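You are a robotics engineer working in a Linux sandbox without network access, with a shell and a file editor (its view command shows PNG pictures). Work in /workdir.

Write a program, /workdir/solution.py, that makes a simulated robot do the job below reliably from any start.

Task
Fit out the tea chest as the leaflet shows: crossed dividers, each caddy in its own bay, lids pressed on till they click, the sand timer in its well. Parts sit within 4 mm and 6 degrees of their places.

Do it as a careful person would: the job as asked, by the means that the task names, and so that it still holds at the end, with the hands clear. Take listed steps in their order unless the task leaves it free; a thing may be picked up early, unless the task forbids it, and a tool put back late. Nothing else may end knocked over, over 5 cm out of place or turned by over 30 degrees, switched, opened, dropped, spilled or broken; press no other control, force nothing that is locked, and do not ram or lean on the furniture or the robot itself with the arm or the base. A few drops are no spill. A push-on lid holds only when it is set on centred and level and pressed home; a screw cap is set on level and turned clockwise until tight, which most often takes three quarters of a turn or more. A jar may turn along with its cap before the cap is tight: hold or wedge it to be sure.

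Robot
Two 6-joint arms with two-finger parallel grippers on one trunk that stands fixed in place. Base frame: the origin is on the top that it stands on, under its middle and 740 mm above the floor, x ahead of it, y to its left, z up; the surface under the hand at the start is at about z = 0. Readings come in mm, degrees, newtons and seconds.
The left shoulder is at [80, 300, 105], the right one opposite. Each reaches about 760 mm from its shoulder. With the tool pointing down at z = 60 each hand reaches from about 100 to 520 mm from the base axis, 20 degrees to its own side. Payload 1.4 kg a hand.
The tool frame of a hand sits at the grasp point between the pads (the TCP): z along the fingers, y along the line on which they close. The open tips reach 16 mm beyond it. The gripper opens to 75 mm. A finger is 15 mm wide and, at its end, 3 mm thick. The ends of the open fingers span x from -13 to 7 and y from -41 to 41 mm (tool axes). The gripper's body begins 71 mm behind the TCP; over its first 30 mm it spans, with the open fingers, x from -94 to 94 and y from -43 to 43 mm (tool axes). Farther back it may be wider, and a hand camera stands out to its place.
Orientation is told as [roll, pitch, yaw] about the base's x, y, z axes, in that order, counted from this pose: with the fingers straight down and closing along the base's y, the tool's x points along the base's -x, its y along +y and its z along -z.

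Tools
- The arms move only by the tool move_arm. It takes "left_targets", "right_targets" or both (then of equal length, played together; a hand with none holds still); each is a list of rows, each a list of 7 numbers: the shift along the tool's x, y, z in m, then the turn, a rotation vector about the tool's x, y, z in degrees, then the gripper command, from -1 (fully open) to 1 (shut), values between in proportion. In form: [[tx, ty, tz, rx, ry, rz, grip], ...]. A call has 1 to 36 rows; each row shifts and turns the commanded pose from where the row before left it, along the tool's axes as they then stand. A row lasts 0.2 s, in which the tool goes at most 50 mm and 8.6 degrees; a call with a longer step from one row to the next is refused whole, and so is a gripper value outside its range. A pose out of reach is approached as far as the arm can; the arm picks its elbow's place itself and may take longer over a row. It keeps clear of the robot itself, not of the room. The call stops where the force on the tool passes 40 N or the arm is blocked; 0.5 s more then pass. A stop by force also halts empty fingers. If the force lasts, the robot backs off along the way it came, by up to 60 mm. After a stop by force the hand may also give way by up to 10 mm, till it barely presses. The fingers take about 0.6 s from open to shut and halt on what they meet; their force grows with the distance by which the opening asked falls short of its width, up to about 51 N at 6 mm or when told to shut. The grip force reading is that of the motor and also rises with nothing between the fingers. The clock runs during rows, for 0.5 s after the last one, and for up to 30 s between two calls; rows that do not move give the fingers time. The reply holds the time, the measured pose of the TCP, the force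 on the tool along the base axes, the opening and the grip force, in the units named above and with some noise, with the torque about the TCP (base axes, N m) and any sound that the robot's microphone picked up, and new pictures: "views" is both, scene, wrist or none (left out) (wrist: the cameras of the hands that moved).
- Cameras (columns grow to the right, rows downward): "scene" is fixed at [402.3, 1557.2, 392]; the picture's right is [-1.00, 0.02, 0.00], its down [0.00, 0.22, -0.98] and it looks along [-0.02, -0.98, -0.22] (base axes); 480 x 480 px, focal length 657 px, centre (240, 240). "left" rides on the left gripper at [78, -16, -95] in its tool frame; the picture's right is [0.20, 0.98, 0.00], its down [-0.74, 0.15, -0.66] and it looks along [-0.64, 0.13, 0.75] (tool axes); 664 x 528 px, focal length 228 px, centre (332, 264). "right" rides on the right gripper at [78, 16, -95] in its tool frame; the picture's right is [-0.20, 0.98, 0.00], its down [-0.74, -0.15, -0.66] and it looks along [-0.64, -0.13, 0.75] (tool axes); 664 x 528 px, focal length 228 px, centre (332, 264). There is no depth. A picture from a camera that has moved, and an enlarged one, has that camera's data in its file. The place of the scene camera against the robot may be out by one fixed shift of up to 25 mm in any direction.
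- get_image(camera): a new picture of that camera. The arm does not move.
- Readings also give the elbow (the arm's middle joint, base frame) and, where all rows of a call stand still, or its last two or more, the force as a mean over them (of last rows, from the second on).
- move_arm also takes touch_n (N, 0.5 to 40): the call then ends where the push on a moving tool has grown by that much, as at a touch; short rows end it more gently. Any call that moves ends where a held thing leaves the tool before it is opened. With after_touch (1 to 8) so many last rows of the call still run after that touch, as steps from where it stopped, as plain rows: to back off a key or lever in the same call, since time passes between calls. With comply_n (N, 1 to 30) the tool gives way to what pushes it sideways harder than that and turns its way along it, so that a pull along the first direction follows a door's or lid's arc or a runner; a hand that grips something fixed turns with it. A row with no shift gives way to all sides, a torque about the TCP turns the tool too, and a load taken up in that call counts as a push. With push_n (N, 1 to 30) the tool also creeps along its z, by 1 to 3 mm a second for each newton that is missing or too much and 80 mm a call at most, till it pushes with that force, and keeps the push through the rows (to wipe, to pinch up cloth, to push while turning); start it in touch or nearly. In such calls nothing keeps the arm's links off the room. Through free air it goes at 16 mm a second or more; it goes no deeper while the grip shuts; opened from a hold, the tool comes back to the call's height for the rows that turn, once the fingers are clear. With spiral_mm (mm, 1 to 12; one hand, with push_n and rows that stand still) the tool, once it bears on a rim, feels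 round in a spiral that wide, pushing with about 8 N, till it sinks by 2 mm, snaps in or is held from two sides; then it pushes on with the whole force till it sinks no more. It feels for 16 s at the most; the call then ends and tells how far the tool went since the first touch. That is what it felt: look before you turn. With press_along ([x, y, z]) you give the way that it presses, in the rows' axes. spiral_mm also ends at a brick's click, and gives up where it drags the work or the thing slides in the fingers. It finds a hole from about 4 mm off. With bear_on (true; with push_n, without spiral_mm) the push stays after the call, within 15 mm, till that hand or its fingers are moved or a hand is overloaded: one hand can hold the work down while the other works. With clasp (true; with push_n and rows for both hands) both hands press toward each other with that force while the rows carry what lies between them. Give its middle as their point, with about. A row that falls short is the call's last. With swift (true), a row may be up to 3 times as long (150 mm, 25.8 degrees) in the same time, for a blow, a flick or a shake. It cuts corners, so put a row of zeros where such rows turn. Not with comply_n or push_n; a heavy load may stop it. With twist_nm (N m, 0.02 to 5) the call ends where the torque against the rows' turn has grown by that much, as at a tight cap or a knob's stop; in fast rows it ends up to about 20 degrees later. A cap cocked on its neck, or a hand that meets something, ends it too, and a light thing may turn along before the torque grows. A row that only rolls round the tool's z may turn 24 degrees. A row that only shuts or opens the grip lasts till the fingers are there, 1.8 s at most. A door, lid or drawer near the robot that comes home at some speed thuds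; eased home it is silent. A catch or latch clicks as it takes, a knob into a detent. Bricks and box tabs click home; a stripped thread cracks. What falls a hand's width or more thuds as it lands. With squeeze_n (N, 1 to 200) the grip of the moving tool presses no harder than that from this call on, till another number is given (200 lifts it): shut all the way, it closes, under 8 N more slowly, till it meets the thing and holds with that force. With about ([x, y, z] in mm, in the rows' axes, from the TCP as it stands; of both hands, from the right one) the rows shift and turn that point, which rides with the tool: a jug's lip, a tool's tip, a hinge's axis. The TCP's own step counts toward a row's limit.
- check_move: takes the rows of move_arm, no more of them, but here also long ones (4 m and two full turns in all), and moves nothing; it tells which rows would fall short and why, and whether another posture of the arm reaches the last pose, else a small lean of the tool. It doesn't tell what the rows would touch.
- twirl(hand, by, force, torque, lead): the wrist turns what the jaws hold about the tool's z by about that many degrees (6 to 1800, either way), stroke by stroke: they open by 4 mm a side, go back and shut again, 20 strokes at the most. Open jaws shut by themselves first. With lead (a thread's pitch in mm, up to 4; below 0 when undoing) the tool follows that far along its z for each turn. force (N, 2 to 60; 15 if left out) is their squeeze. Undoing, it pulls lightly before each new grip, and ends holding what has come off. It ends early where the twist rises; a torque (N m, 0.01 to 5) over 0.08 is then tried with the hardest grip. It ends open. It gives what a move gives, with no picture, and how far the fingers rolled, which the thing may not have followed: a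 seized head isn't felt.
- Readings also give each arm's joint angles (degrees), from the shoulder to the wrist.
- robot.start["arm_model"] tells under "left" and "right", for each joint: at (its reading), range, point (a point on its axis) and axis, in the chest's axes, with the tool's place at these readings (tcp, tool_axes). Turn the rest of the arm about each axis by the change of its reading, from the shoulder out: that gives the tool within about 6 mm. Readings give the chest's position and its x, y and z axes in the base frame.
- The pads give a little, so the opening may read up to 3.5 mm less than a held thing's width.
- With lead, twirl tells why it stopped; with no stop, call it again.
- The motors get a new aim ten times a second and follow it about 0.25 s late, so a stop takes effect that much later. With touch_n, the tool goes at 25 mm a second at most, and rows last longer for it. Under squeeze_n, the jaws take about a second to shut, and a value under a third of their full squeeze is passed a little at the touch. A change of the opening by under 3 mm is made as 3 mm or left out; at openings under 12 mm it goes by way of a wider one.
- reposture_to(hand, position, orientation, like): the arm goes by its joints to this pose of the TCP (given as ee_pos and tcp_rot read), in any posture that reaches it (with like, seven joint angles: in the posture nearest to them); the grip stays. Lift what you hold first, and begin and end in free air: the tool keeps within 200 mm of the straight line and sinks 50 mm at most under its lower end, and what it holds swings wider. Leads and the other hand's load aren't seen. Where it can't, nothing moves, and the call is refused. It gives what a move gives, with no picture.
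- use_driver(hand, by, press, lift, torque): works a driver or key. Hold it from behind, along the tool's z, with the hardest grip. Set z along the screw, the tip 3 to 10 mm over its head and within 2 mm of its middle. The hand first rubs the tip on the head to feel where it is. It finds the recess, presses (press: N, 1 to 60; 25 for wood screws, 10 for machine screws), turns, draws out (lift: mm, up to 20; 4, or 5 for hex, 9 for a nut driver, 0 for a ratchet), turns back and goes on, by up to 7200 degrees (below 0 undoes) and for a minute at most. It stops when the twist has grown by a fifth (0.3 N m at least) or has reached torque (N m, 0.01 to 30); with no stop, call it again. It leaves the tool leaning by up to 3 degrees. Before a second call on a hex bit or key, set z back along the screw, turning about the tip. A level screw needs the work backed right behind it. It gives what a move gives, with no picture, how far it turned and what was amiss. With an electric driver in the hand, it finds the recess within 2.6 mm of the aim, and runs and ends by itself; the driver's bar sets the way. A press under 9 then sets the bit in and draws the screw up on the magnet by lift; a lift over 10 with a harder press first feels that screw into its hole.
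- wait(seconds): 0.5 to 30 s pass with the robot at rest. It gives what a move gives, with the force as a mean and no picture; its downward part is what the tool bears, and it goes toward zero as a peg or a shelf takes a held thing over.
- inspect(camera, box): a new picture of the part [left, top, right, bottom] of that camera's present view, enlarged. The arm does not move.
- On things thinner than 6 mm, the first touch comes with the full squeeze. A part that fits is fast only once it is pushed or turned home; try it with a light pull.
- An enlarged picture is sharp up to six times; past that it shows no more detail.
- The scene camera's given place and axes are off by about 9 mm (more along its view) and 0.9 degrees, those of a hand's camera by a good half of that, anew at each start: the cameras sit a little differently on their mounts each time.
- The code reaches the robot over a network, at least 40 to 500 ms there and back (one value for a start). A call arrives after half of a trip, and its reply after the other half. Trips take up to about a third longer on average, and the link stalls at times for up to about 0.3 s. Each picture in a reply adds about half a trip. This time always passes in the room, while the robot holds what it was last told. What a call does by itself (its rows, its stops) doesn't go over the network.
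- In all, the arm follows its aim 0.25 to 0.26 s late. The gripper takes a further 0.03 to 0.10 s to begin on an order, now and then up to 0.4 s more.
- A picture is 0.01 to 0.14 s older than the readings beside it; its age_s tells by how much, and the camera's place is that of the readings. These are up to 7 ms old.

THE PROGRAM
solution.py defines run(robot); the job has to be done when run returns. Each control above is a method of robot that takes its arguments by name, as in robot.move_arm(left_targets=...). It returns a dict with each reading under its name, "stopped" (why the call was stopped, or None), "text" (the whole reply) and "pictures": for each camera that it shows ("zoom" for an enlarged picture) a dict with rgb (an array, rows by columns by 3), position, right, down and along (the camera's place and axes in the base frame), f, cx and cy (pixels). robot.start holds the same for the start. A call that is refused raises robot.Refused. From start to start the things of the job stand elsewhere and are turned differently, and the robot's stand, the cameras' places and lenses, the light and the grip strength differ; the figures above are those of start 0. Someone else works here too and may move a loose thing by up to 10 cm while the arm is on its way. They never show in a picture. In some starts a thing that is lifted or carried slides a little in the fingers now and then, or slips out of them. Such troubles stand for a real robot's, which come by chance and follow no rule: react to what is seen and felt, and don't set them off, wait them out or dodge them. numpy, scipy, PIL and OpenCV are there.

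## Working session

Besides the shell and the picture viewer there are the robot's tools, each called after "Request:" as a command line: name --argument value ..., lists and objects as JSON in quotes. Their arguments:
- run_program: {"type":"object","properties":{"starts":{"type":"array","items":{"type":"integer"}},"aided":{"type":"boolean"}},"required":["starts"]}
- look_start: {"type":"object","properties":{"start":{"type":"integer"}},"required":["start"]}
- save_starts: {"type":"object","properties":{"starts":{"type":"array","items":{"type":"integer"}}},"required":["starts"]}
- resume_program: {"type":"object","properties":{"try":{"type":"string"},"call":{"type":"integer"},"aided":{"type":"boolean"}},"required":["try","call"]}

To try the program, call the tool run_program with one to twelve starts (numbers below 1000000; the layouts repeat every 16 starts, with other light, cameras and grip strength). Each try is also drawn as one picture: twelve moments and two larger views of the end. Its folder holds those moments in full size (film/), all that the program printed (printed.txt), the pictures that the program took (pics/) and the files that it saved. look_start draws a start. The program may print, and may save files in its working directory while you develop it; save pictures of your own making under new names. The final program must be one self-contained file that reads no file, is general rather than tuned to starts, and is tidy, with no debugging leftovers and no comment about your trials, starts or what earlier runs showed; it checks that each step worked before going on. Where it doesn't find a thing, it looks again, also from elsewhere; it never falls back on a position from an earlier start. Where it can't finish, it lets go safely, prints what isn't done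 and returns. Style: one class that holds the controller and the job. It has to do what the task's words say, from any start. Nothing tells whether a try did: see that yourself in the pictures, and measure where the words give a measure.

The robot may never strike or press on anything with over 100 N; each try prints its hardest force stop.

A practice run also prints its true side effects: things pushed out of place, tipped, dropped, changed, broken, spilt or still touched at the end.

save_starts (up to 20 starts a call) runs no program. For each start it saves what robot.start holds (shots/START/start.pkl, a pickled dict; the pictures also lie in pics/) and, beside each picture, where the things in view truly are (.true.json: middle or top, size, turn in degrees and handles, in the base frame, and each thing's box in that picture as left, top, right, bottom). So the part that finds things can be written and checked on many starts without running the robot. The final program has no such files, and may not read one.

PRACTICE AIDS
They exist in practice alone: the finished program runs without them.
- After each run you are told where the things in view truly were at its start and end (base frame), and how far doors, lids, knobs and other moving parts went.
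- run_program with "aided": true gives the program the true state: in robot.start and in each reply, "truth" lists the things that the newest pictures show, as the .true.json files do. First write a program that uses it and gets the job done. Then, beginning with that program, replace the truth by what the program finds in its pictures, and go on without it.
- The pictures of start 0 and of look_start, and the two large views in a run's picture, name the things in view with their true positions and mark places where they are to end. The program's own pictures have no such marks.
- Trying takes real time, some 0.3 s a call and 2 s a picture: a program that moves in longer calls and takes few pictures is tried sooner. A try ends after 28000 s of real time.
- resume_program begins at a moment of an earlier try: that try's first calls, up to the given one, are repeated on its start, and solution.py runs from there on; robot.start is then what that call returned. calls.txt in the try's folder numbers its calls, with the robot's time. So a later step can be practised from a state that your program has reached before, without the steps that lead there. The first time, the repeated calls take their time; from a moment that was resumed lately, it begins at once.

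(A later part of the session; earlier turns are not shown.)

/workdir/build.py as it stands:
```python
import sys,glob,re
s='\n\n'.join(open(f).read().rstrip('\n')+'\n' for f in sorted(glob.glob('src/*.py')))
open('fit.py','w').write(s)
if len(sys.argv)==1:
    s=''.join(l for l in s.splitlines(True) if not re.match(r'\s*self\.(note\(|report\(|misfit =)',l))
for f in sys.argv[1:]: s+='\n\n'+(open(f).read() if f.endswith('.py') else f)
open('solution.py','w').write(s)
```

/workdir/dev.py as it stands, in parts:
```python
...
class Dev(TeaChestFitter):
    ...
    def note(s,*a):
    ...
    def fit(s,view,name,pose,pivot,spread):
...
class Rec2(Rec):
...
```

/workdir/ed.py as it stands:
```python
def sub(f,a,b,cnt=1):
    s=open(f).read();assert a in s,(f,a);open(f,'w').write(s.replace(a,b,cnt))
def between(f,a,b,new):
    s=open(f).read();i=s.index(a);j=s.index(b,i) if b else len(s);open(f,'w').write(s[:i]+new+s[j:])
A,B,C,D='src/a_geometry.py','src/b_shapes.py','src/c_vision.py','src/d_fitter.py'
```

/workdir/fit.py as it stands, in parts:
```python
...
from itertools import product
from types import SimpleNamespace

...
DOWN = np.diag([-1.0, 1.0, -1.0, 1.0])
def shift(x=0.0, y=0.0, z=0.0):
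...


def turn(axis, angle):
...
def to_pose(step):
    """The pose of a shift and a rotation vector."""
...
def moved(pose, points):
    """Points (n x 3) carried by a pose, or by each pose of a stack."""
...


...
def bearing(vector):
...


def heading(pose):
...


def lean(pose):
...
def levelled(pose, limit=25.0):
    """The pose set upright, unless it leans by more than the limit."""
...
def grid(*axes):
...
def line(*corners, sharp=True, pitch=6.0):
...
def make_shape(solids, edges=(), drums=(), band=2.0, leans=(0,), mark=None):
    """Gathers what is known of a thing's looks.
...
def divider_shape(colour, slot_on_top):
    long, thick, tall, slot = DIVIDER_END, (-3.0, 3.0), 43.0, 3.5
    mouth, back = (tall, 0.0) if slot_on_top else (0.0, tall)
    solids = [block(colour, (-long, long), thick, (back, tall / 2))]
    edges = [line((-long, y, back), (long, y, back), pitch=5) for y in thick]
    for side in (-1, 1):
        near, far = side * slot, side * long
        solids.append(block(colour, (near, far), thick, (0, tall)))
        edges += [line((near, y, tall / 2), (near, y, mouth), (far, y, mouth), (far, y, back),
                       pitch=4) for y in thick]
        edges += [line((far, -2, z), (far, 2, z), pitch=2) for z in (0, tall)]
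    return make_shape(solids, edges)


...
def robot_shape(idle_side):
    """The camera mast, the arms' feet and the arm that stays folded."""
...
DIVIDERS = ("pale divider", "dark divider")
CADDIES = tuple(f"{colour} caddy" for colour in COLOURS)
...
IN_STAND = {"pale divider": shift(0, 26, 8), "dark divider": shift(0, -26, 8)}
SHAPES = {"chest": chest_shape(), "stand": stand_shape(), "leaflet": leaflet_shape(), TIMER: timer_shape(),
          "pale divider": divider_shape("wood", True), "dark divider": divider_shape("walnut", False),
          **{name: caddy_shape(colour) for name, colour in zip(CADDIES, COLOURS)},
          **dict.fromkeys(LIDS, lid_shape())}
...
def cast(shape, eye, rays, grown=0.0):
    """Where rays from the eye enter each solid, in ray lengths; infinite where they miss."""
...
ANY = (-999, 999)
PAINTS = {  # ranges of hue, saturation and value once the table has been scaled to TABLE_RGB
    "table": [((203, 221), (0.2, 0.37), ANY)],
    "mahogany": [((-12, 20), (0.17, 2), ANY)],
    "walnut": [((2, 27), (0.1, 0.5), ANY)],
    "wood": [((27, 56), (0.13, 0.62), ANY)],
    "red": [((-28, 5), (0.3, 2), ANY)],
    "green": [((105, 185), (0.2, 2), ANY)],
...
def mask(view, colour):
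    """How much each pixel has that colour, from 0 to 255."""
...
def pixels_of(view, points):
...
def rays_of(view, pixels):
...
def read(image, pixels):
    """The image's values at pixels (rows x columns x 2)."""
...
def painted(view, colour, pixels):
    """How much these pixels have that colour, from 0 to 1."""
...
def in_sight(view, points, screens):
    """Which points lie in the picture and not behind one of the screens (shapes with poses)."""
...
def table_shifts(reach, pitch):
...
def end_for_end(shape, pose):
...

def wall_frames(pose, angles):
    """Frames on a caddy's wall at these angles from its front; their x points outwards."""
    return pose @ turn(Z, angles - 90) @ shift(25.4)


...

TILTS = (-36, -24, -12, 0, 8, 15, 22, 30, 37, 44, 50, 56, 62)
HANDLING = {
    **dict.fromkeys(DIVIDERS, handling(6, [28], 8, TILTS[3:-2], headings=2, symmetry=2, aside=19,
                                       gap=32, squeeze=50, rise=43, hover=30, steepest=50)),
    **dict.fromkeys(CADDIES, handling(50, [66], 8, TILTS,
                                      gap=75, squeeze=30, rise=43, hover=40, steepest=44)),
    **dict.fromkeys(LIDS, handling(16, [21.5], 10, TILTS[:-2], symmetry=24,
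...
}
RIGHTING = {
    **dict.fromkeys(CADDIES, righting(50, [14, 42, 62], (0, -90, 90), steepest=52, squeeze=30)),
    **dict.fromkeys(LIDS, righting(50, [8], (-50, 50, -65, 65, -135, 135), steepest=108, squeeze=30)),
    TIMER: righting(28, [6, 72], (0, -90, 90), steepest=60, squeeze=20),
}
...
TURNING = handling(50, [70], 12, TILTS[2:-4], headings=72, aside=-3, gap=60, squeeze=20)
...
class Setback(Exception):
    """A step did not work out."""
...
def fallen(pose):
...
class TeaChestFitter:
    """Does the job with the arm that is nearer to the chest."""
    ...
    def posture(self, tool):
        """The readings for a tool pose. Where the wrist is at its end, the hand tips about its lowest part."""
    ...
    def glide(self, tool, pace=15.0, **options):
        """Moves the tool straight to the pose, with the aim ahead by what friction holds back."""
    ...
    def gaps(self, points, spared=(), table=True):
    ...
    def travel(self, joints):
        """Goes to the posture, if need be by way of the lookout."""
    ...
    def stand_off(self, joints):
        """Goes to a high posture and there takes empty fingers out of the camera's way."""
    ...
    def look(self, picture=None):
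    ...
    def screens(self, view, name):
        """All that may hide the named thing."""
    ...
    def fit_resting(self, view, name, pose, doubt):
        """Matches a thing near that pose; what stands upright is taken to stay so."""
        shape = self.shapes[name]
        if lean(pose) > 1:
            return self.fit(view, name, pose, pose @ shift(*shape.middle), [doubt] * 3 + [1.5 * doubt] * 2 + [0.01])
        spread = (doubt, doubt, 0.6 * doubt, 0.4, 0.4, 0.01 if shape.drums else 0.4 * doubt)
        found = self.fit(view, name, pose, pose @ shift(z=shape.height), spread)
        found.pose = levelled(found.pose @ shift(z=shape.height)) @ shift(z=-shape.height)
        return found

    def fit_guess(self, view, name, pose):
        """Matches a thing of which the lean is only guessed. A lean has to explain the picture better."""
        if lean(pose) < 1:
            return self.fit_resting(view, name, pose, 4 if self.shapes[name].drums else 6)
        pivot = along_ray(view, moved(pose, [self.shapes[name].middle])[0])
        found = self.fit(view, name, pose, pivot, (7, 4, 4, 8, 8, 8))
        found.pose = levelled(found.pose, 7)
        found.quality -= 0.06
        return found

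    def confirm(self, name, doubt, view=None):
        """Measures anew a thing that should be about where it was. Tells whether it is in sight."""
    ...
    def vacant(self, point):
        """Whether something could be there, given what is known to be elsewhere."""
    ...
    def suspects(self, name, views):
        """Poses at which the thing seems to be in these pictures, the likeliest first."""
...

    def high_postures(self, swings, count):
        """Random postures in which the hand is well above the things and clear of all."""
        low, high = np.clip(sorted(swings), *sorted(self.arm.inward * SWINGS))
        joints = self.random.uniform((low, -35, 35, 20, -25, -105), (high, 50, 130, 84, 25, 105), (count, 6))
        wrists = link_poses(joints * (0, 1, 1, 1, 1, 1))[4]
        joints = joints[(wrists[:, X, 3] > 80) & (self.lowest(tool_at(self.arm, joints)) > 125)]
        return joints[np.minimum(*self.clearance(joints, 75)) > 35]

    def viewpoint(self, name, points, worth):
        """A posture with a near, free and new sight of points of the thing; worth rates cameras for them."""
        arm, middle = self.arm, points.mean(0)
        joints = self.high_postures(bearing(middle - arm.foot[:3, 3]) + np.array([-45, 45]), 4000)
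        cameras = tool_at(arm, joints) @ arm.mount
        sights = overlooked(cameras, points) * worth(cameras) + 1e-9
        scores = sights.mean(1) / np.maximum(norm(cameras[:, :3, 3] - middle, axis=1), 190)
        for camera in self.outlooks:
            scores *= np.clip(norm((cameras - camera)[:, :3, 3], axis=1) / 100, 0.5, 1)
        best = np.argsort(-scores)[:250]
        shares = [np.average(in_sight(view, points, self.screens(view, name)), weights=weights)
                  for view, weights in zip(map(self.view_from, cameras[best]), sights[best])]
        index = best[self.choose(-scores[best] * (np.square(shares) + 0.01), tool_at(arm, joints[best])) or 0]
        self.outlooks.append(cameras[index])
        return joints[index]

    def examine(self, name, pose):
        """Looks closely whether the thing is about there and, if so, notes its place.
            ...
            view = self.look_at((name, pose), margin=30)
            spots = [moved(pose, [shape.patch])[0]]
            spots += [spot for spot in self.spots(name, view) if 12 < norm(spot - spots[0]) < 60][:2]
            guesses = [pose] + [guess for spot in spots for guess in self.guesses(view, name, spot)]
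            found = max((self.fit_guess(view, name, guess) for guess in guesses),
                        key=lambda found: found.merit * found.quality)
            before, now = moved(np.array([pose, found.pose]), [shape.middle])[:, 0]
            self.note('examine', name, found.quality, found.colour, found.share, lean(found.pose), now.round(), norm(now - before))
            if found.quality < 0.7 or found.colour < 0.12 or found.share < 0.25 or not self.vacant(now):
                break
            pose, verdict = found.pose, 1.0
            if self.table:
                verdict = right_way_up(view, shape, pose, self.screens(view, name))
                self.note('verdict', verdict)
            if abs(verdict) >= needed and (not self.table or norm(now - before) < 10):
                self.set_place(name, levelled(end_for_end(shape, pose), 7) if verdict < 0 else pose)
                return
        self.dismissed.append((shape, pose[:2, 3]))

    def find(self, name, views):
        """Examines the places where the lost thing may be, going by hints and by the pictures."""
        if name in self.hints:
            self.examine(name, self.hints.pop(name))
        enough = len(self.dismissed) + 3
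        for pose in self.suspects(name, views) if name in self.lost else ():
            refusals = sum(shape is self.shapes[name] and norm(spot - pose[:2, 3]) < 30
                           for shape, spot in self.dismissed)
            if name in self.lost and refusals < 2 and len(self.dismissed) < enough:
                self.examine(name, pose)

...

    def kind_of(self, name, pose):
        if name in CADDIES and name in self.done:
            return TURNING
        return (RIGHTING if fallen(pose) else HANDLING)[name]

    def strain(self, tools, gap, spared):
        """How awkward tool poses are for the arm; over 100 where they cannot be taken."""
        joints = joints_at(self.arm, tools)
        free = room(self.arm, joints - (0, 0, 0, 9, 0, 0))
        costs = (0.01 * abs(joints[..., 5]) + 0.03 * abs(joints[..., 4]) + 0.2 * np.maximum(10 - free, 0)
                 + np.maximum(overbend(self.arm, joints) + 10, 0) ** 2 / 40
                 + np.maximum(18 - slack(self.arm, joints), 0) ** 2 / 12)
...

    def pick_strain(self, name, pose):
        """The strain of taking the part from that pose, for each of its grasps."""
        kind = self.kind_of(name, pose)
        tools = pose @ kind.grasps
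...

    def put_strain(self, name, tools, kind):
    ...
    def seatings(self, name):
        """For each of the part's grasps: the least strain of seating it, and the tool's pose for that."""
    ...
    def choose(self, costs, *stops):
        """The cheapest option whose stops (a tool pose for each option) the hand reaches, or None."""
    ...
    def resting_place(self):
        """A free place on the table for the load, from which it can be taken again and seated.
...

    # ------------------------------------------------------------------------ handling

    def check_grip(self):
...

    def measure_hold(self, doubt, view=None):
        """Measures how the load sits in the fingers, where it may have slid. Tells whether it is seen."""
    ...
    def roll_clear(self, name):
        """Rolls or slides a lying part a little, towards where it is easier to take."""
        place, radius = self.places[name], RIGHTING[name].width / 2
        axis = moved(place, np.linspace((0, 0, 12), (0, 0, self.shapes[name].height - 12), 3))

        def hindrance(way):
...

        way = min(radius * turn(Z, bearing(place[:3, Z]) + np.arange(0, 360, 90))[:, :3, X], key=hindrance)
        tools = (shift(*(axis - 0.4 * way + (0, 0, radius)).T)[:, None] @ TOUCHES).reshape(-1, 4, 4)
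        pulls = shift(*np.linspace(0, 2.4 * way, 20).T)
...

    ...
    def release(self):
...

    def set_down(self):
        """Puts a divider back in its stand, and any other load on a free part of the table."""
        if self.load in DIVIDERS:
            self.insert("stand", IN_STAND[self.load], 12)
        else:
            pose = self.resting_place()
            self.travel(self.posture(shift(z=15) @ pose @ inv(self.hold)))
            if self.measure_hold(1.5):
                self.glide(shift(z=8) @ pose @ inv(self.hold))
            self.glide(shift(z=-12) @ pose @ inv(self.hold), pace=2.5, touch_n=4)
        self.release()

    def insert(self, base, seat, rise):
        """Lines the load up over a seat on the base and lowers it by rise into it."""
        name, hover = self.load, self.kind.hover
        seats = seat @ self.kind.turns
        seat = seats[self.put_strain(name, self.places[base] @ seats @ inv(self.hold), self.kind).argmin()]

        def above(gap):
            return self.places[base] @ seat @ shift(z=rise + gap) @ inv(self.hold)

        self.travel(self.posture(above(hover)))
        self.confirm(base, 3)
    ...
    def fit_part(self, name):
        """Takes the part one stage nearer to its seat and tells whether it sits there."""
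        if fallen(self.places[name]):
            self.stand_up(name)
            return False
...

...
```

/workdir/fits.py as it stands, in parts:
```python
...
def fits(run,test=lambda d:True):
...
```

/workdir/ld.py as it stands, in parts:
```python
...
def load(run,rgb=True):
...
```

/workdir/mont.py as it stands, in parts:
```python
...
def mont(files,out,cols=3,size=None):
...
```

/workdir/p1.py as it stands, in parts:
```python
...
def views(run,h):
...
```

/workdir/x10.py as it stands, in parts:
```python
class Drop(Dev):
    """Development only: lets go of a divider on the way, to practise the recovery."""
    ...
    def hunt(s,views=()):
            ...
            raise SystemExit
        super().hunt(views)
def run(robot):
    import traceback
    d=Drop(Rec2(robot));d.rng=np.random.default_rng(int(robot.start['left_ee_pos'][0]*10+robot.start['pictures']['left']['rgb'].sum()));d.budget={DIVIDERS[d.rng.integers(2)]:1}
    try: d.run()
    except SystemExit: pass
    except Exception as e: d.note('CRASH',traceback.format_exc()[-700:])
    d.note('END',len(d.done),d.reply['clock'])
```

View /workdir/v/m.png

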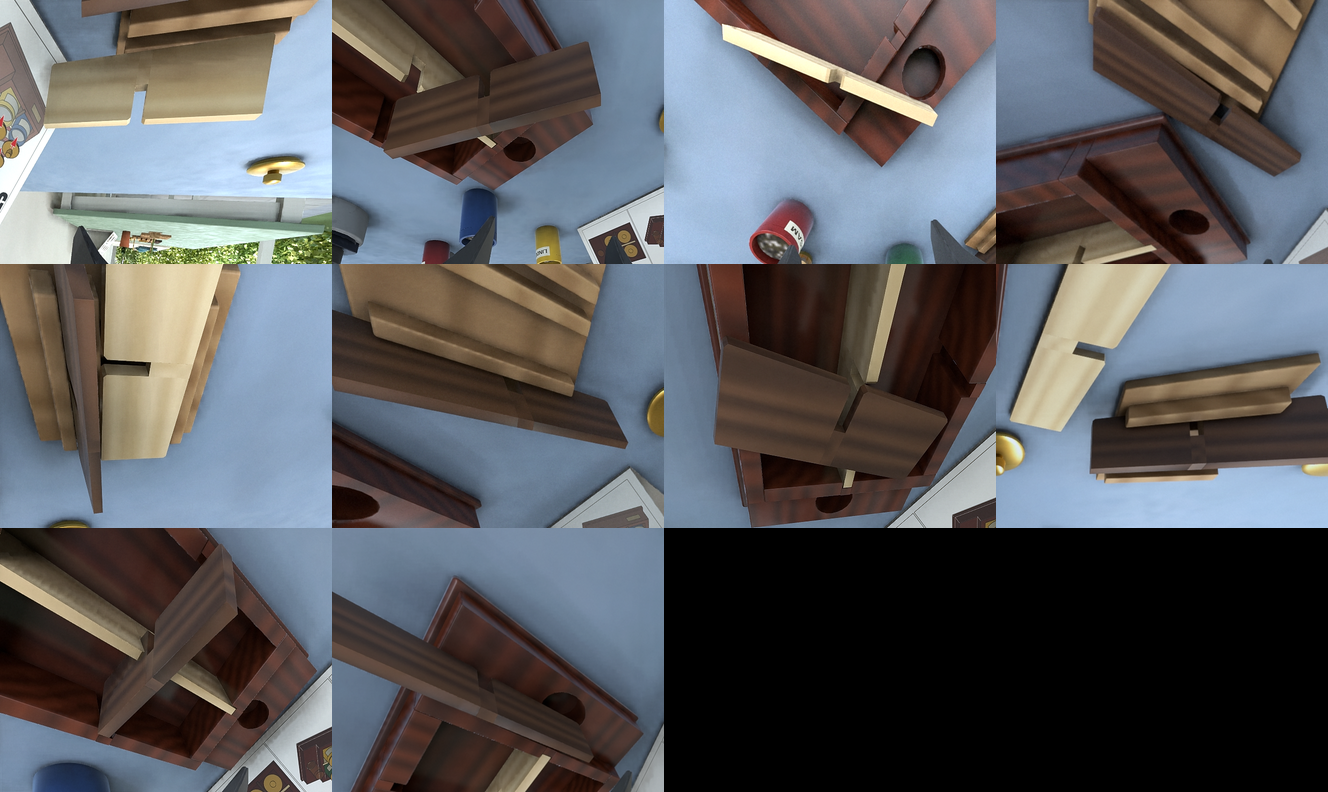

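```bash
cd /workdir && cat > t15.py <<'E'
from fits import *
import glob
import matplotlib; matplotlib.use('Agg')
E
python -c "import matplotlib" 2>&1; cat > t15.py <<'E'
from fits import *
import glob
out={}
for d in sorted(glob.glob('runs/043*')+glob.glob('runs/044*')+glob.glob('runs/038*')):
    run=d[5:];S={}
    for f in fits(run,lambda d:d.name in('chest','stand',*DIVIDERS) and d.quality>.8 and d.n<128):
        v=f.view;px=np.stack(grid(range(5,660,6),range(5,524,6)),-1).astype(float);rays=rays_of(v,px);P=f.out
        t=cast(SHAPES[f.name],moved(inv(P),[v.camera[:3,3]])[0],rays@P[:3,:3],grown=-1.2).min(0);k=np.isfinite(t)
        if not k.any(): continue
        pts=v.camera[:3,3]+rays[k]*t[k,None];c=in_sight(v,pts,f.screens);p=px[k][c].astype(int)
        S.setdefault(f.name,[]).append(v.hsv[p[:,1],p[:,0]].astype(float))
    out[run]={k:np.vstack(v) for k,v in S.items()}
    print(run[-8:],*[f"{k[:5]} h{np.percentile(out[run][k][:,0],[10,50,90]).round().astype(int)} s{(100*np.percentile(out[run][k][:,1],[10,50,90])).astype(int)}" for k in('pale divider','stand','dark divider','chest') if k in S])
pickle.dump(out,open('woods.pkl','wb'))
E
python t15.py | tr -s ' '
```

```text
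Traceback (most recent call last):
  File "<string>", line 1, in <module>
    import matplotlib
ModuleNotFoundError: No module named 'matplotlib'
start210 pale h[39 41 49] s[16 27 30] stand h[30 32 34] s[35 39 43] dark h[14 21 25] s[14 29 35] chest h[ 4 12 18] s[18 45 85]
start213 pale h[39 41 47] s[16 26 29] stand h[30 31 34] s[34 38 42] dark h[13 21 25] s[12 29 35] chest h[ 4 12 17] s[21 47 85]
start215 pale h[41 43 50] s[17 25 30] stand h[31 32 34] s[35 39 42] chest h[10 13 15] s[29 46 82]
start217 pale h[40 42 48] s[16 25 29] stand h[30 32 33] s[36 40 44] dark h[13 22 27] s[10 27 38] chest h[ 4 13 18] s[16 46 83]
start218 pale h[41 43 48] s[19 26 30] stand h[31 32 33] s[38 41 45] dark h[16 22 29] s[11 32 37] chest h[-3 12 17] s[12 44 85]
start219 pale h[39 42 49] s[16 25 29] stand h[30 32 34] s[34 38 42] dark h[ 18 22 220] s[ 9 31 40] chest h[ 8 13 17] s[26 52 84]
start220 pale h[40 43 47] s[19 24 33] stand h[30 31 32] s[40 43 47] dark h[17 23 26] s[10 31 38] chest h[ 7 13 17] s[29 49 86]
start221 pale h[41 42 48] s[17 27 31] stand h[31 32 34] s[37 40 44] dark h[15 23 27] s[13 33 40] chest h[ 5 13 16] s[23 49 86]
start222 pale h[44 49 58] s[13 20 25] stand h[31 33 36] s[33 37 41] dark h[15 22 30] s[ 7 28 36] chest h[ 5 13 17] s[17 46 82]
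start223 pale h[39 41 46] s[18 29 34] stand h[30 32 34] s[38 42 47] dark h[15 24 28] s[ 8 32 42] chest h[ 1 11 17] s[16 48 87]
start226 pale h[39 41 49] s[16 26 30] stand h[30 31 34] s[35 39 43] dark h[11 19 24] s[10 21 33] chest h[ 3 12 18] s[15 44 85]
start227 pale h[39 42 48] s[16 24 30] stand h[29 31 33] s[37 41 45] dark h[14 22 27] s[12 32 39] chest h[ 5 12 19] s[22 46 84]
4_start0 pale h[37 42 50] s[17 23 30] stand h[30 32 33] s[36 40 44] chest h[ 2 11 14] s[34 51 83]
4_start1 pale h[40 42 51] s[15 24 28] stand h[30 32 34] s[36 39 42] dark h[ 9 22 215] s[ 6 16 37] chest h[ 8 13 17] s[20 48 80]
_start10 pale h[39 41 47] s[16 28 31] stand h[29 31 32] s[39 42 45]
_start12 pale h[40 44 48] s[14 21 29] stand h[29 31 32] s[37 41 44] dark h[14 21 27] s[ 8 28 34] chest h[ 7 12 16] s[27 48 82]
_start13 pale h[40 43 50] s[12 24 28] stand h[30 31 33] s[37 40 43] chest h[-1 8 15] s[18 40 85]
4_start3 pale h[41 44 52] s[16 24 30] stand h[30 32 34] s[37 41 45] dark h[13 24 34] s[ 7 32 41] chest h[ 4 12 20] s[16 45 85]
4_start4 pale h[39 42 47] s[18 26 30] stand h[31 32 34] s[36 40 44] dark h[15 21 24] s[ 8 30 36] chest h[ 8 13 17] s[23 48 83]
4_start5 pale h[38 45 49] s[13 23 26] stand h[31 33 34] s[35 38 41]
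4_start6 pale h[39 42 49] s[14 23 29] stand h[30 31 33] s[35 39 41] chest h[ 9 13 16] s[28 50 80]
4_start8 pale h[38 40 47] s[16 26 31] stand h[30 31 33] s[35 38 42] dark h[ 8 21 226] s[ 6 18 36] chest h[-4 11 15] s[13 42 85]
```

```bash
cd /workdir && cat > t16.py <<'E'
from fits import *
import glob
PAINTS['maple']=[((36.5,64),(.09,.4),ANY)]
PAINTS['w2']=[((17.5,28),(.1,.5),ANY)]
ims=[]
for d in [f'runs/044_start{k}' for k in (1,12,4,6,8,13)]:
    n,T,V=pickle.load(open(d+'/views.pkl','rb'))
    for v in V[2:5:2]:
        ims+=[np.clip(v.rgb*1.8,0,255).astype('u1'),np.dstack([mask(v,'maple' if 'pale' in n else 'w2')]*2+[mask(v,'wood' if 'pale' in n else 'walnut')])]
mont(ims,'v/m.png',4,.4)
E
python t16.py
```

```text
(no output)
```

View /workdir/v/m.png

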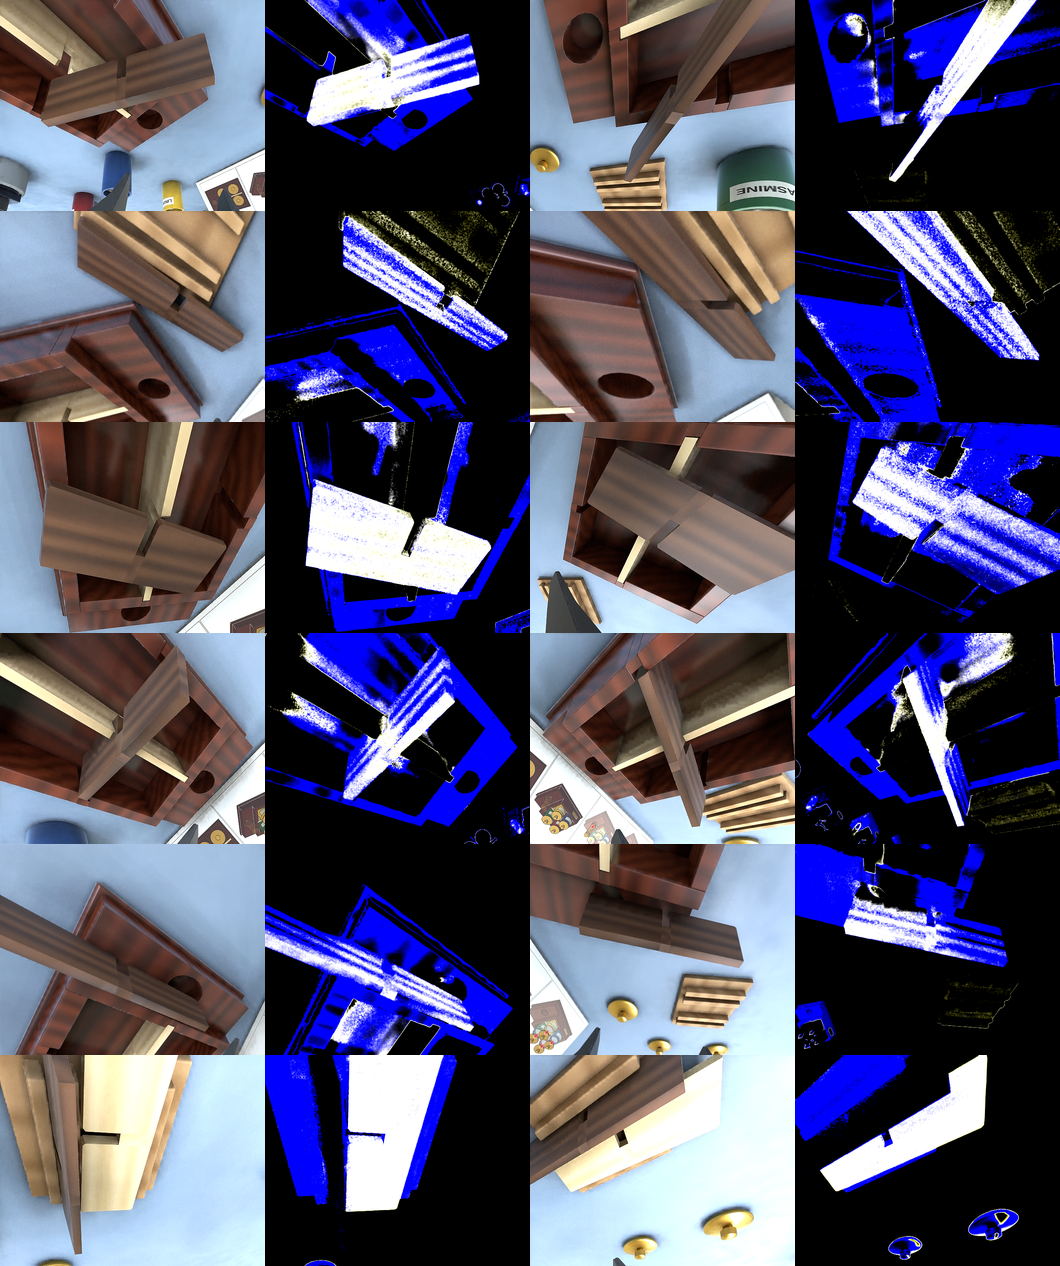

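```bash
cd /workdir && python - <<'E'
from ed import *
sub(C,'''    "red": [((-28, 5)''','''    "dark divider": [((17, 28), (0.1, 0.5), ANY)],
    "pale divider": [((36.5, 60), (0.11, 0.4), ANY)],
    "red": [((-28, 5)''')
sub(C,'''def wall_frames(pose, angles):''','''def board_poses(evidence, corner, pitch, random, count=3):
    """A few poses of a divider that take in most of the evidence, given for a grid of cells."""
    face = np.stack(grid(np.linspace(-58, 58, 12), [0], np.linspace(-19, 19, 5)), -1)
    points = np.vstack([face + (0, aside, 0) for aside in (0, -15, 15)])
    cells = corner + pitch * np.argwhere(evidence >= np.sort(evidence, axis=None)[-3000])
    for _ in range(count):
        poses = to_pose(np.c_[random.choice(cells, 12000), random.uniform(-120, 120, (12000, 3))])
        for size, kept in zip(12 * 0.75 ** np.arange(10), (300, 200, 100, 60, 40, 20, 10, 5, 3, 1)):
            values = ndimage.map_coordinates(evidence, (moved(poses, points) - corner).T / pitch, order=1, cval=-1)
            scores = values[:len(face)].mean(0) - 0.7 * np.maximum(values[len(face):], 0).mean(0)
            best = poses[np.argsort(-scores)[:kept]]
            poses = random.choice(best, 3000) @ to_pose(random.normal(0, size, (3000, 6)))
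        yield best[0] @ shift(z=-21.5)


def wall_frames(pose, angles):''')
sub(D,'''    def high_postures(self, swings, count):''','''    def fallen_divider(self, name, views):
        """Poses at which a dropped divider seems to be: where all the pictures show its colour."""
        shape, pitch, size = self.shapes[name], 4.0, (76, 76, 28)
        corner = np.append(self.lost[name][:2, 3] - 150, -2)
        cells = corner + pitch * np.argwhere(np.ones(size))
        votes = [(painted(view, name, pixels_of(view, cells).reshape(size[0], -1, 2)).ravel() - 0.55)
                 * in_sight(view, cells, self.screens(view, name)) for view in views]
        evidence = np.where(self.gaps(cells, table=False) < -2, -1, 2 * np.mean(votes, 0)).reshape(size)
        results = []
        for pose in board_poses(evidence, corner, pitch, self.random):
            for guess in (pose, end_for_end(shape, pose)):
                fits = [self.fit_resting(view, name, guess, 4) for view in views]
                results.append((sum(found.quality * found.share for found in fits),
                                max(fits, key=lambda found: found.quality * found.share).pose))
                self.note('board', name, moved(guess, [shape.middle])[0], lean(guess), heading(guess), np.array([f.quality for f in fits]), results[-1][0])
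        return [pose for _, pose in sorted(results, key=lambda result: -result[0])]

    def high_postures(self, swings, count):''')
sub(D,'''            return self.fit(view, name, pose, pose @ shift(*shape.middle), [doubt] * 3 + [1.5 * doubt] * 2 + [0.01])
''','''            spread = doubt * np.array([1, 1, 1, 1.5, 1.5, 0.005 if shape.drums else 1])
            return self.fit(view, name, pose, pose @ shift(*shape.middle), spread)
''')
E
python build.py dev.py; cat > t17.py <<'E'
from fits import *
import glob,time,sys
for d in sorted(glob.glob('runs/'+sys.argv[1]+'*')):
    n,T,V=pickle.load(open(d+'/views.pkl','rb'));st=pickle.load(open(d+'/state.pkl','rb'))
    s=TeaChestFitter(SimpleNamespace(start=load(d[5:],False)[0]['out']));vars(s).update(st);s.shapes['robot']=robot_shape(s.arm.inward)
    L=[];s.note=lambda *a:L.append(a)
    t=time.time();P=s.fallen_divider(n,[V[k] for k in(0,1,3,5)])[0]
    print(d[9:],n[:4],T['tilt'],T['yaw'],'->',moved(P,[SHAPES[n].middle])[0]-T['centre'],round(lean(P)),round(heading(P)),np.array([a[-1] for a in L]),max(L,key=lambda a:a[-1])[-2],round(time.time()-t))
E
python t17.py 044
```

```text
start0 pale 0 -53.0 -> [ 0.07  1.34 -1.16] 0 -53 [2.91 2.8  2.91 2.81 2.8  2.91] [0.98 0.98 0.98 0.97] 3
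start1 dark 0 12.0 -> [-1.76  0.97  0.15] 1 11 [3.35 3.26 3.42 3.3  3.43 3.31] [0.97 0.96 0.97 0.97] 3
start10 pale 0 -53.0 -> [0.33 0.18 0.88] 1 126 [2.95 2.87 2.95 2.86 2.96 2.87] [0.96 0.94 0.99 0.95] 3
start12 dark 121 36.0 -> [-117.56  -46.38   30.29] 79 -66 [0. 0. 0. 0. 0. 0.] [0. 0. 0. 0.] 3
start13 pale 90 1.0 -> [-0.26  1.26  9.52] 115 -177 [1.71 1.82 1.83 1.89 1.84 1.6 ] [0.54 0.69 0.63 0.69] 4
start3 dark 0 29.0 -> [-30.35 -18.22   9.76] 161 -154 [0.   0.   0.83 0.71 0.95 1.02] [0.   0.67 0.63 0.38] 3
start4 dark 90 -38.0 -> [-3.08  1.06  0.53] 90 141 [2.81 3.08 1.69 1.84 1.75 1.79] [0.94 0.92 0.96 0.98] 4
start5 pale 90 19.0 -> [1.12 1.45 0.68] 91 -160 [1.9  2.2  2.21 1.91 1.91 2.2 ] [0.   0.88 1.   0.95] 3
start6 dark 20 46.0 -> [-0.38  0.17 -0.24] 160 -134 [2.16 2.81 2.86 2.51 2.38 2.27] [0.9  0.74 0.94 0.71] 4
start8 dark 0 -61.0 -> [-146.6    25.23   29.25] 98 -81 [0. 0. 0. 0. 0. 0.] [0. 0. 0. 0.] 3
```

```bash
cd /workdir && python - <<'E'
from ed import *
between(D,"        votes = [(painted(view, name, pixels_of","    def high_postures(",'''        votes = [(painted(view, name, pixels_of(view, cells).reshape(size[0], -1, 2)).ravel().clip(0, 0.5) - 0.3)
                 * in_sight(view, cells, self.screens(view, name)) for view in views]
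        evidence = np.where(self.gaps(cells, table=False) < -2, -1, 5 * np.mean(votes, 0)).reshape(size)

        def rated(pose, doubt):
            fits = [self.fit_resting(view, name, pose, doubt) for view in views]
            shares = np.array([found.share for found in fits]) ** 2
            rating = [found.quality for found in fits] @ shares / (shares.sum() + 0.1)
            self.note('board', name, moved(pose, [shape.middle])[0], lean(pose), heading(pose), np.array([f.quality for f in fits]), rating)
            return rating, max(fits, key=lambda found: found.quality ** 3 * found.share).pose

        pose = max((rated(pose, 6) for pose in board_poses(evidence, corner, pitch, self.random)), key=itemgetter(0))[1]
        return [max((rated(end, 3) for end in (pose, end_for_end(shape, pose))), key=itemgetter(0))[1]]

''')
sub(A,"from types import","from operator import itemgetter\nfrom types import")
E
python build.py dev.py; python t17.py 044
```

```text
start0 pale 0 -53.0 -> [ 0.05  1.19 -1.17] 0 -53 [0.94 0.94 0.94 0.92 0.85] [0.98 0.98 0.98 0.97] 3
start1 dark 0 12.0 -> [-0.26  0.91  0.13] 0 12 [0.94 0.94 0.94 0.94 0.88] [0.97 0.96 0.99 0.97] 3
start10 pale 0 -53.0 -> [0.25 0.36 0.91] 0 126 [0.92 0.87 0.92 0.92 0.87] [0.96 0.94 0.99 0.95] 3
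start12 dark 121 36.0 -> [-0.2  -0.79 -1.59] 121 -144 [0.78 0.77 0.78 0.78 0.84] [0.9  0.86 0.91 0.77] 3
start13 pale 90 1.0 -> [-2.12 -0.42 -0.07] 90 1 [0.51 0.53 0.73 0.89 0.83] [1.   0.88 0.97 0.97] 3
start3 dark 0 29.0 -> [-27.49 -13.71   0.5 ] 7 24 [0.   0.   0.64 0.63 0.6 ] [0.   0.84 0.65 0.81] 3
start4 dark 90 -38.0 -> [-2.89  1.05  0.38] 90 141 [0.9  0.84 0.91 0.91 0.84] [0.94 0.92 0.96 0.98] 4
start5 pale 90 19.0 -> [1.12 1.44 0.62] 91 20 [0.9 0.8 0.8 0.9 0.8] [0.   0.86 1.   0.95] 3
start6 dark 20 46.0 -> [-0.09 -0.03 -0.16] 20 46 [0.71 0.91 0.9  0.91 0.87] [0.96 0.9  0.97 0.96] 4
start8 dark 0 -61.0 -> [-117.47   23.13   -1.33] 61 73 [0. 0. 0. 0. 0.] [0. 0. 0. 0.] 3
```

```bash
cd /workdir && cat > t16.py <<'E'
from fits import *
ims=[]
for d in [f'runs/044_start{k}' for k in (3,8)]:
    n,T,V=pickle.load(open(d+'/views.pkl','rb'));print(pickle.load(open(d+'/state.pkl','rb'))['lost'][n][:3,3],T['centre'])
    V=[V[k] for k in (0,1,3,5)]
    ims+=[np.clip(v.rgb*1.8,0,255).astype('u1')[:330] for v in V]+[np.dstack([mask(v,n)]*2+[mask(v,'walnut')])[:330] for v in V]
mont(ims,'v/m.png',4,.5)
E
python t16.py
```

```text
[ 429.73 -130.84  138.51] [432.0, -67.0, 30.0]
[319.07  91.64 126.63] [352.0, 147.0, 56.0]
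```

View /workdir/v/m.png

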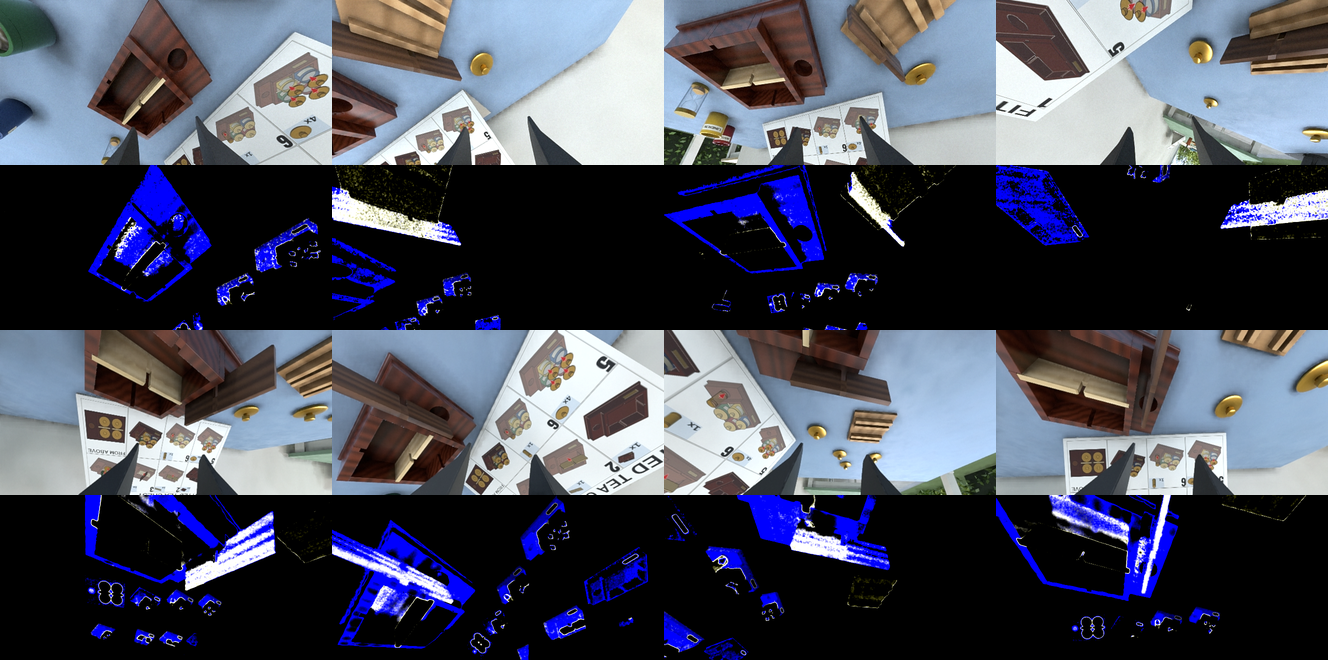

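```bash
cd /workdir && python - <<'E'
from ed import *
sub(C,"np.sort(evidence, axis=None)[-3000])","np.sort(evidence, axis=None)[-700])")
between(D,"    def fallen_divider(","        def rated(",'''    def views_around(self, name):
        """Pictures from several sides of the area in which the thing was lost."""
        area = table_shifts(90, 30) + (*self.lost[name][:2, 3], 30)
        for _ in range(5):
            self.stand_off(self.viewpoint(name, area))
            yield self.look()

    def fallen_divider(self, name, views):
        """The likeliest pose of a dropped divider: where all the pictures show its colour and its edges."""
        shape, pitch, size = self.shapes[name], 4.0, (86, 86, 28)
        corner = np.append(self.lost[name][:2, 3] - 170, -2)
        cells = corner + pitch * np.argwhere(np.ones(size))
        votes = []
        for view in views:
            shares = painted(view, name, pixels_of(view, cells).reshape(size[0], -1, 2)).ravel()
            seen = in_sight(view, cells, self.screens(view, name))
            votes.append(np.where(seen, np.minimum(5 * shares - 1.5, 1), -0.6))
        evidence = np.where(self.gaps(cells, table=False) < -2, -1, np.mean(votes, 0)).reshape(size)

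''')
between(D,"        pose = max((rated(pose, 6)","    def high_postures(",'''        guesses = board_poses(evidence, corner, pitch, self.random)
        _, pose = max((rated(guess, 6) for guess in guesses), key=itemgetter(0))
        _, pose = rated(pose, 3)
        _, pose = max((rated(end, 2) for end in (pose, end_for_end(shape, pose))), key=itemgetter(0))
        return pose

''')
sub(C,"pitch, random, count=3):","pitch, random, count=5):")
sub(D,"    def viewpoint(self, name, points, worth):","    def viewpoint(self, name, points, worth=lambda cameras: 1):")
sub(D,'''        enough = len(self.dismissed) + 3
        for pose in self.suspects(name, views) if name in self.lost else ():
''','''        if name not in self.lost:
            return
        if name in DIVIDERS:
            self.examine(name, self.fallen_divider(name, list(self.views_around(name))))
            return
        enough = len(self.dismissed) + 3
        for pose in self.suspects(name, views):
''')
sub('t17.py',"for k in(0,1,3,5)])[0]","for k in(0,1,3,5)])")
E
python build.py dev.py; python t17.py 044
```

```text
start0 pale 0 -53.0 -> [ 0.09  1.26 -1.2 ] 0 -53 [0.94 0.94 0.94 0.94 0.94 0.92 0.92 0.86] [0.98 0.98 0.97 0.97] 4
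start1 dark 0 12.0 -> [-1.55  0.91 -0.07] 0 11 [0.94 0.94 0.94 0.94 0.94 0.93 0.93 0.88] [0.97 0.96 0.98 0.97] 5
start10 pale 0 -53.0 -> [0.31 0.26 1.03] 0 126 [0.92 0.92 0.92 0.92 0.92 0.92 0.92 0.87] [0.96 0.94 0.99 0.95] 5
start12 dark 121 36.0 -> [-0.19 -0.81 -1.62] 121 -144 [0.78 0.68 0.78 0.73 0.78 0.78 0.78 0.84] [0.9  0.87 0.91 0.77] 5
start13 pale 90 1.0 -> [-2.2  -0.56  1.16] 87 1 [0.67 0.72 0.71 0.68 0.68 0.84 0.88 0.83] [0.99 0.89 0.97 0.97] 5
start3 dark 0 29.0 -> [-0.67 -0.32 -1.37] 0 28 [0.83 0.86 0.86 0.76 0.77 0.86 0.87 0.83] [0.   0.99 0.87 1.  ] 4
start4 dark 90 -38.0 -> [-2.89  1.05  0.38] 90 -39 [0.84 0.91 0.6  0.56 0.84 0.91 0.91 0.84] [0.94 0.92 0.96 0.98] 5
start5 pale 90 19.0 -> [1.12 1.44 0.62] 91 20 [0.9  0.8  0.9  0.8  0.79 0.9  0.9  0.82] [0.   0.86 1.   0.95] 5
start6 dark 20 46.0 -> [-0.09 -0.03 -0.16] 20 46 [0.65 0.59 0.74 0.51 0.79 0.91 0.91 0.87] [0.96 0.9  0.97 0.96] 5
start8 dark 0 -61.0 -> [ 1.08 -0.97 -0.54] 0 119 [0.88 0.81 0.88 0.81 0.85 0.88 0.88 0.84] [0.92 0.95 0.96 0.83] 5
```

```bash
cd /workdir && python - <<'E'
from ed import *
sub(B,'''        edges += [line((far, -2, z), (far, 2, z), pitch=2) for z in (0, tall)]
    return make_shape(solids, edges)''','''        edges += [line((far, -2, z), (far, 2, z), pitch=2) for z in (0, tall)]
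    return make_shape(solids, edges, leans=())''')
sub(D,"found.pose = levelled(found.pose, 7)\n","found.pose = levelled(found.pose, 1.5 if name in DIVIDERS else 7)\n")
sub(D,'''            if found.quality < 0.7 or found.colour < 0.12 or found.share < 0.25 or not self.vacant(now):
''','''            possible = name in DIVIDERS or self.vacant(now)
            if found.quality < 0.7 or found.colour < 0.12 or found.share < 0.25 or not possible:
''')
between(D,"    def find(self, name, views):","        enough = len(",'''    def find(self, name, views):
        """Examines the places where the lost thing may be, going by hints and by the pictures."""
        if name in DIVIDERS:
            rating, pose = self.fallen_divider(name, list(self.views_around(name)))
            if rating > 0.68:
                self.examine(name, pose)
            return
        if name in self.hints:
            self.examine(name, self.hints.pop(name))
''')
sub(D,"        for pose in self.suspects(name, views):\n","        for pose in self.suspects(name, views) if name in self.lost else ():\n")
sub(D,'''        _, pose = max((rated(end, 2) for end in (pose, end_for_end(shape, pose))), key=itemgetter(0))
        return pose
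''','''        return max((rated(end, 2) for end in (pose, end_for_end(shape, pose))), key=itemgetter(0))
''')
sub(D,'''"""The likeliest pose of a dropped divider: where all the pictures show its colour and its edges."""''','''"""How well, and in what pose, all the pictures show a dropped divider's colour and edges."""''')
sub(D,'''RIGHTING = {
''','''RIGHTING = {
    **dict.fromkeys(DIVIDERS, by_the_edges()),
''')
sub(D,'''TILTS = (-36,''','''def by_the_edges():
    """How a divider that lies flat is taken."""
    aside, tilt, end, face = grid((-50, -12, 12, 30, 50), (-24, -12, 0, 8, 15, 22, 30, 37), (0, 180), (-90, 90))
    grasps = (shift(z=21.5) @ turn(X, face) @ turn(Z, end) @ shift(aside, 0, 0.06 * abs(tilt))
              @ turn(Y, -tilt) @ DOWN @ shift(z=-14))
    return SimpleNamespace(width=43, grasps=grasps, tilt=tilt, height=aside, gap=56, squeeze=25, rise=0,
                           dislike=0.1 * abs(tilt) + 0.05 * abs(aside - 12))


TILTS = (-36,''')
between(D,"    def kind_of(","    def strain(",'''    def kind_of(self, name, pose):
        """How the part is handled from that pose. A divider is taken by its faces wherever it can be."""
        if name in CADDIES and name in self.done:
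            return TURNING
        if name in DIVIDERS and self.pick_strain(name, pose, HANDLING[name]).min() < 50:
            return HANDLING[name]
        return (RIGHTING if fallen(pose) else HANDLING)[name]

''')
sub(D,'''    def pick_strain(self, name, pose):
        """The strain of taking the part from that pose, for each of its grasps."""
        kind = self.kind_of(name, pose)''','''    def pick_strain(self, name, pose, kind=None):
        """The strain of taking the part from that pose, for each of its grasps."""
        kind = kind or self.kind_of(name, pose)''')
sub(D,"        if fallen(self.places[name]):\n            self.stand_up","        if self.kind_of(name, self.places[name]) is RIGHTING[name]:\n            self.stand_up")
sub(D,'''    # ------------------------------------------------------------------------ handling
''','''    def perch(self):
        """A caddy, and a place on its top for the flat divider in hand that leaves its faces free."""
        name, seating = self.load, self.seatings(self.load)[0]
        yaw, aside = grid(range(0, 360, 15), (-15, 15))
        seats = shift(z=77) @ turn(Z, yaw) @ turn(X, -90 * np.sign(self.hold[Z, Y])) @ shift(aside, 0, -12)
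        poses = np.concatenate([self.places[caddy] @ seats for caddy in CADDIES])
        costs = (self.put_strain(name, poses @ inv(self.hold), self.kind)
                 + (self.pick_strain(name, poses[:, None], HANDLING[name]) + seating).min(1))
        outlines = np.split(moved(poses, self.shapes[name].edges[:, :3]), len(CADDIES))
        free = [self.gaps(points, [caddy]).min(1) for points, caddy in zip(outlines, CADDIES)]
        index = self.choose(costs + 5 * np.maximum(20 - np.concatenate(free), 0), poses @ inv(self.hold))
        if index is None:
            raise Setback(f"there is no room to put the {name} down")
        self.note('perch', CADDIES[index // len(seats)], costs[index])
        return CADDIES[index // len(seats)], seats[index % len(seats)]

    # ------------------------------------------------------------------------ handling
''')
between(D,"    def set_down(self):","    def insert(",'''    def set_down(self):
        """Puts a divider in its stand or, if held flat, on a caddy; any other load on the table."""
        if self.load not in DIVIDERS:
            pose = self.resting_place()
            self.travel(self.posture(shift(z=15) @ pose @ inv(self.hold)))
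            self.lower(pose)
        elif self.kind is HANDLING[self.load]:
            self.insert("stand", IN_STAND[self.load], 12)
        else:
            caddy, seat = self.perch()
            self.travel(self.posture(shift(z=25) @ self.places[caddy] @ seat @ inv(self.hold)))
            self.confirm(caddy, 3)
            self.lower(self.places[caddy] @ seat)
        self.release()

    def lower(self, pose):
        """Lowers the load towards that pose till it touches."""
        if self.measure_hold(1.5):
            self.glide(shift(z=8) @ pose @ inv(self.hold))
        self.glide(shift(z=-12) @ pose @ inv(self.hold), pace=2.5, touch_n=4)

''')
sub(D,'''        place, radius = self.places[name], RIGHTING[name].width / 2
        axis = moved(place, np.linspace((0, 0, 12), (0, 0, self.shapes[name].height - 12), 3))
''','''        place, shape, radius = self.places[name], self.shapes[name], RIGHTING[name].width / 2
        along, reach, crest = (X, 30, 3) if name in DIVIDERS else (Z, shape.height / 2 - 12, radius)
        axis = moved(place, [shape.middle]) + np.outer((-reach, 0, reach), place[:3, along])
''')
sub(D,"bearing(place[:3, Z]) + np.arange(0, 360, 90))","bearing(place[:3, along]) + np.arange(0, 360, 90))")
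sub(D,"axis - 0.4 * way + (0, 0, radius)","axis - 0.4 * way + (0, 0, crest)")
s=open('x10.py').read()
s=s.replace("        super().hunt(views)\n","""        super().hunt(views)
    def persevere(s,attempt,names,rounds):
        if names is CADDIES or not any(s.budget.values()) and set(s.budget)<=s.done: raise SystemExit
        super().persevere(attempt,names,rounds)
    def examine(s,name,pose):
        super().examine(name,pose)
        if name in DIVIDERS: s.note('TRUTH',[{k:T[k] for k in('centre','tilt','yaw')} for T in s.robot.truths if T['name']==name][:1])
""")
s+='''
def resume(robot,src):
    import traceback
    d=Drop(Rec2(robot));vars(d).update(pickle.load(open(f'/workdir/runs/{src}/state.pkl','rb')));d.shapes['robot']=robot_shape(d.arm.inward);d.budget={list(d.lost)[0]:0};d.survey=lambda:None;d.t0=time.process_time()
    p=d.persevere;d.persevere=lambda a,n,r:None if set(n)<=d.done else p(a,n,r)
    try: d.run()
    except SystemExit: pass
    d.note('END',len(d.done),d.reply['clock'])
'''
open('x10.py','w').write(s)
sub('t17.py',"for k in(0,1,3,5)])","for k in(0,1,3,5)])[1]")
E
python build.py dev.py x10.py "COLLECT=False;run=lambda r:resume(r,'044_start5')"
```

```text
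(no output)
```

Request:
resume_program --try "044_start5" --call 90 --aided true

```text
start 5: the program ran to its end; ended at 311 s after 60 calls; force stops 0; side effects: none; picture: runs/045_start5/film.png
truly, at the start (base frame, mm): tea chest middle [375.0, 97.0, 26.0], turned 26.0 degrees; pale divider middle [401.0, 356.0, 30.0], turned -48.0 degrees; dark divider middle [363.0, 321.0, 30.0], turned -48.0 degrees; tea caddy middle [386.0, -151.0, 37.0], turned 131.0 degrees; tea caddy middle [264.0, 209.0, 37.0], turned 49.0 degrees; tea caddy middle [207.0, 19.0, 37.0], turned 49.0 degrees; tea caddy middle [128.0, 82.0, 37.0], turned 118.0 degrees; sand timer middle [137.0, -206.0, 39.0], turned -72.0 degrees; caddy lid middle [586.0, 418.0, 14.0], turned -76.0 degrees; caddy lid middle [653.0, 551.0, 14.0], turned 124.0 degrees; caddy lid middle [473.0, 238.0, 14.0], turned 14.0 degrees; caddy lid middle [323.0, 444.0, 14.0], turned -176.0 degrees; divider stand middle [382.0, 338.0, 10.0], turned -138.0 degrees; leaflet middle [626.0, -31.0, 133.0], turned -134.0 degrees
truly, at the end (base frame, mm): tea chest middle [375.0, 97.0, 26.0], turned 26.0 degrees; pale divider middle [372.0, 226.0, 3.0], turned 20.0 degrees; dark divider middle [359.0, 328.0, 30.0], turned -47.0 degrees; tea caddy middle [386.0, -151.0, 37.0], turned 131.0 degrees; tea caddy middle [264.0, 209.0, 37.0], turned 49.0 degrees; tea caddy middle [207.0, 19.0, 37.0], turned 49.0 degrees; tea caddy middle [128.0, 82.0, 37.0], turned 118.0 degrees; sand timer middle [137.0, -206.0, 39.0], turned -72.0 degrees; caddy lid middle [586.0, 418.0, 14.0], turned -76.0 degrees; caddy lid middle [653.0, 551.0, 14.0], turned 124.0 degrees; caddy lid middle [473.0, 238.0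, 14.0], turned 14.0 degrees; caddy lid middle [323.0, 444.0, 14.0], turned -176.0 degrees; divider stand middle [381.0, 339.0, 10.0], turned -137.0 degrees
Stopped: there is no room to put the pale divider down.
Not done: the pale divider is not fitted.
Not done: the dark divider is not fitted.
Not done: the red caddy is not fitted.
Not done: the green caddy is not fitted.
Not done: the blue caddy is not fitted.
Not done: the yellow caddy is not fitted.
Not done: the lid 1 is not fitted.
Not done: the lid 2 is not fitted.
Not done: the lid 3 is not fitted.
Not done: the lid 4 is not fitted.
Not done: the sand timer is not fitted.
```

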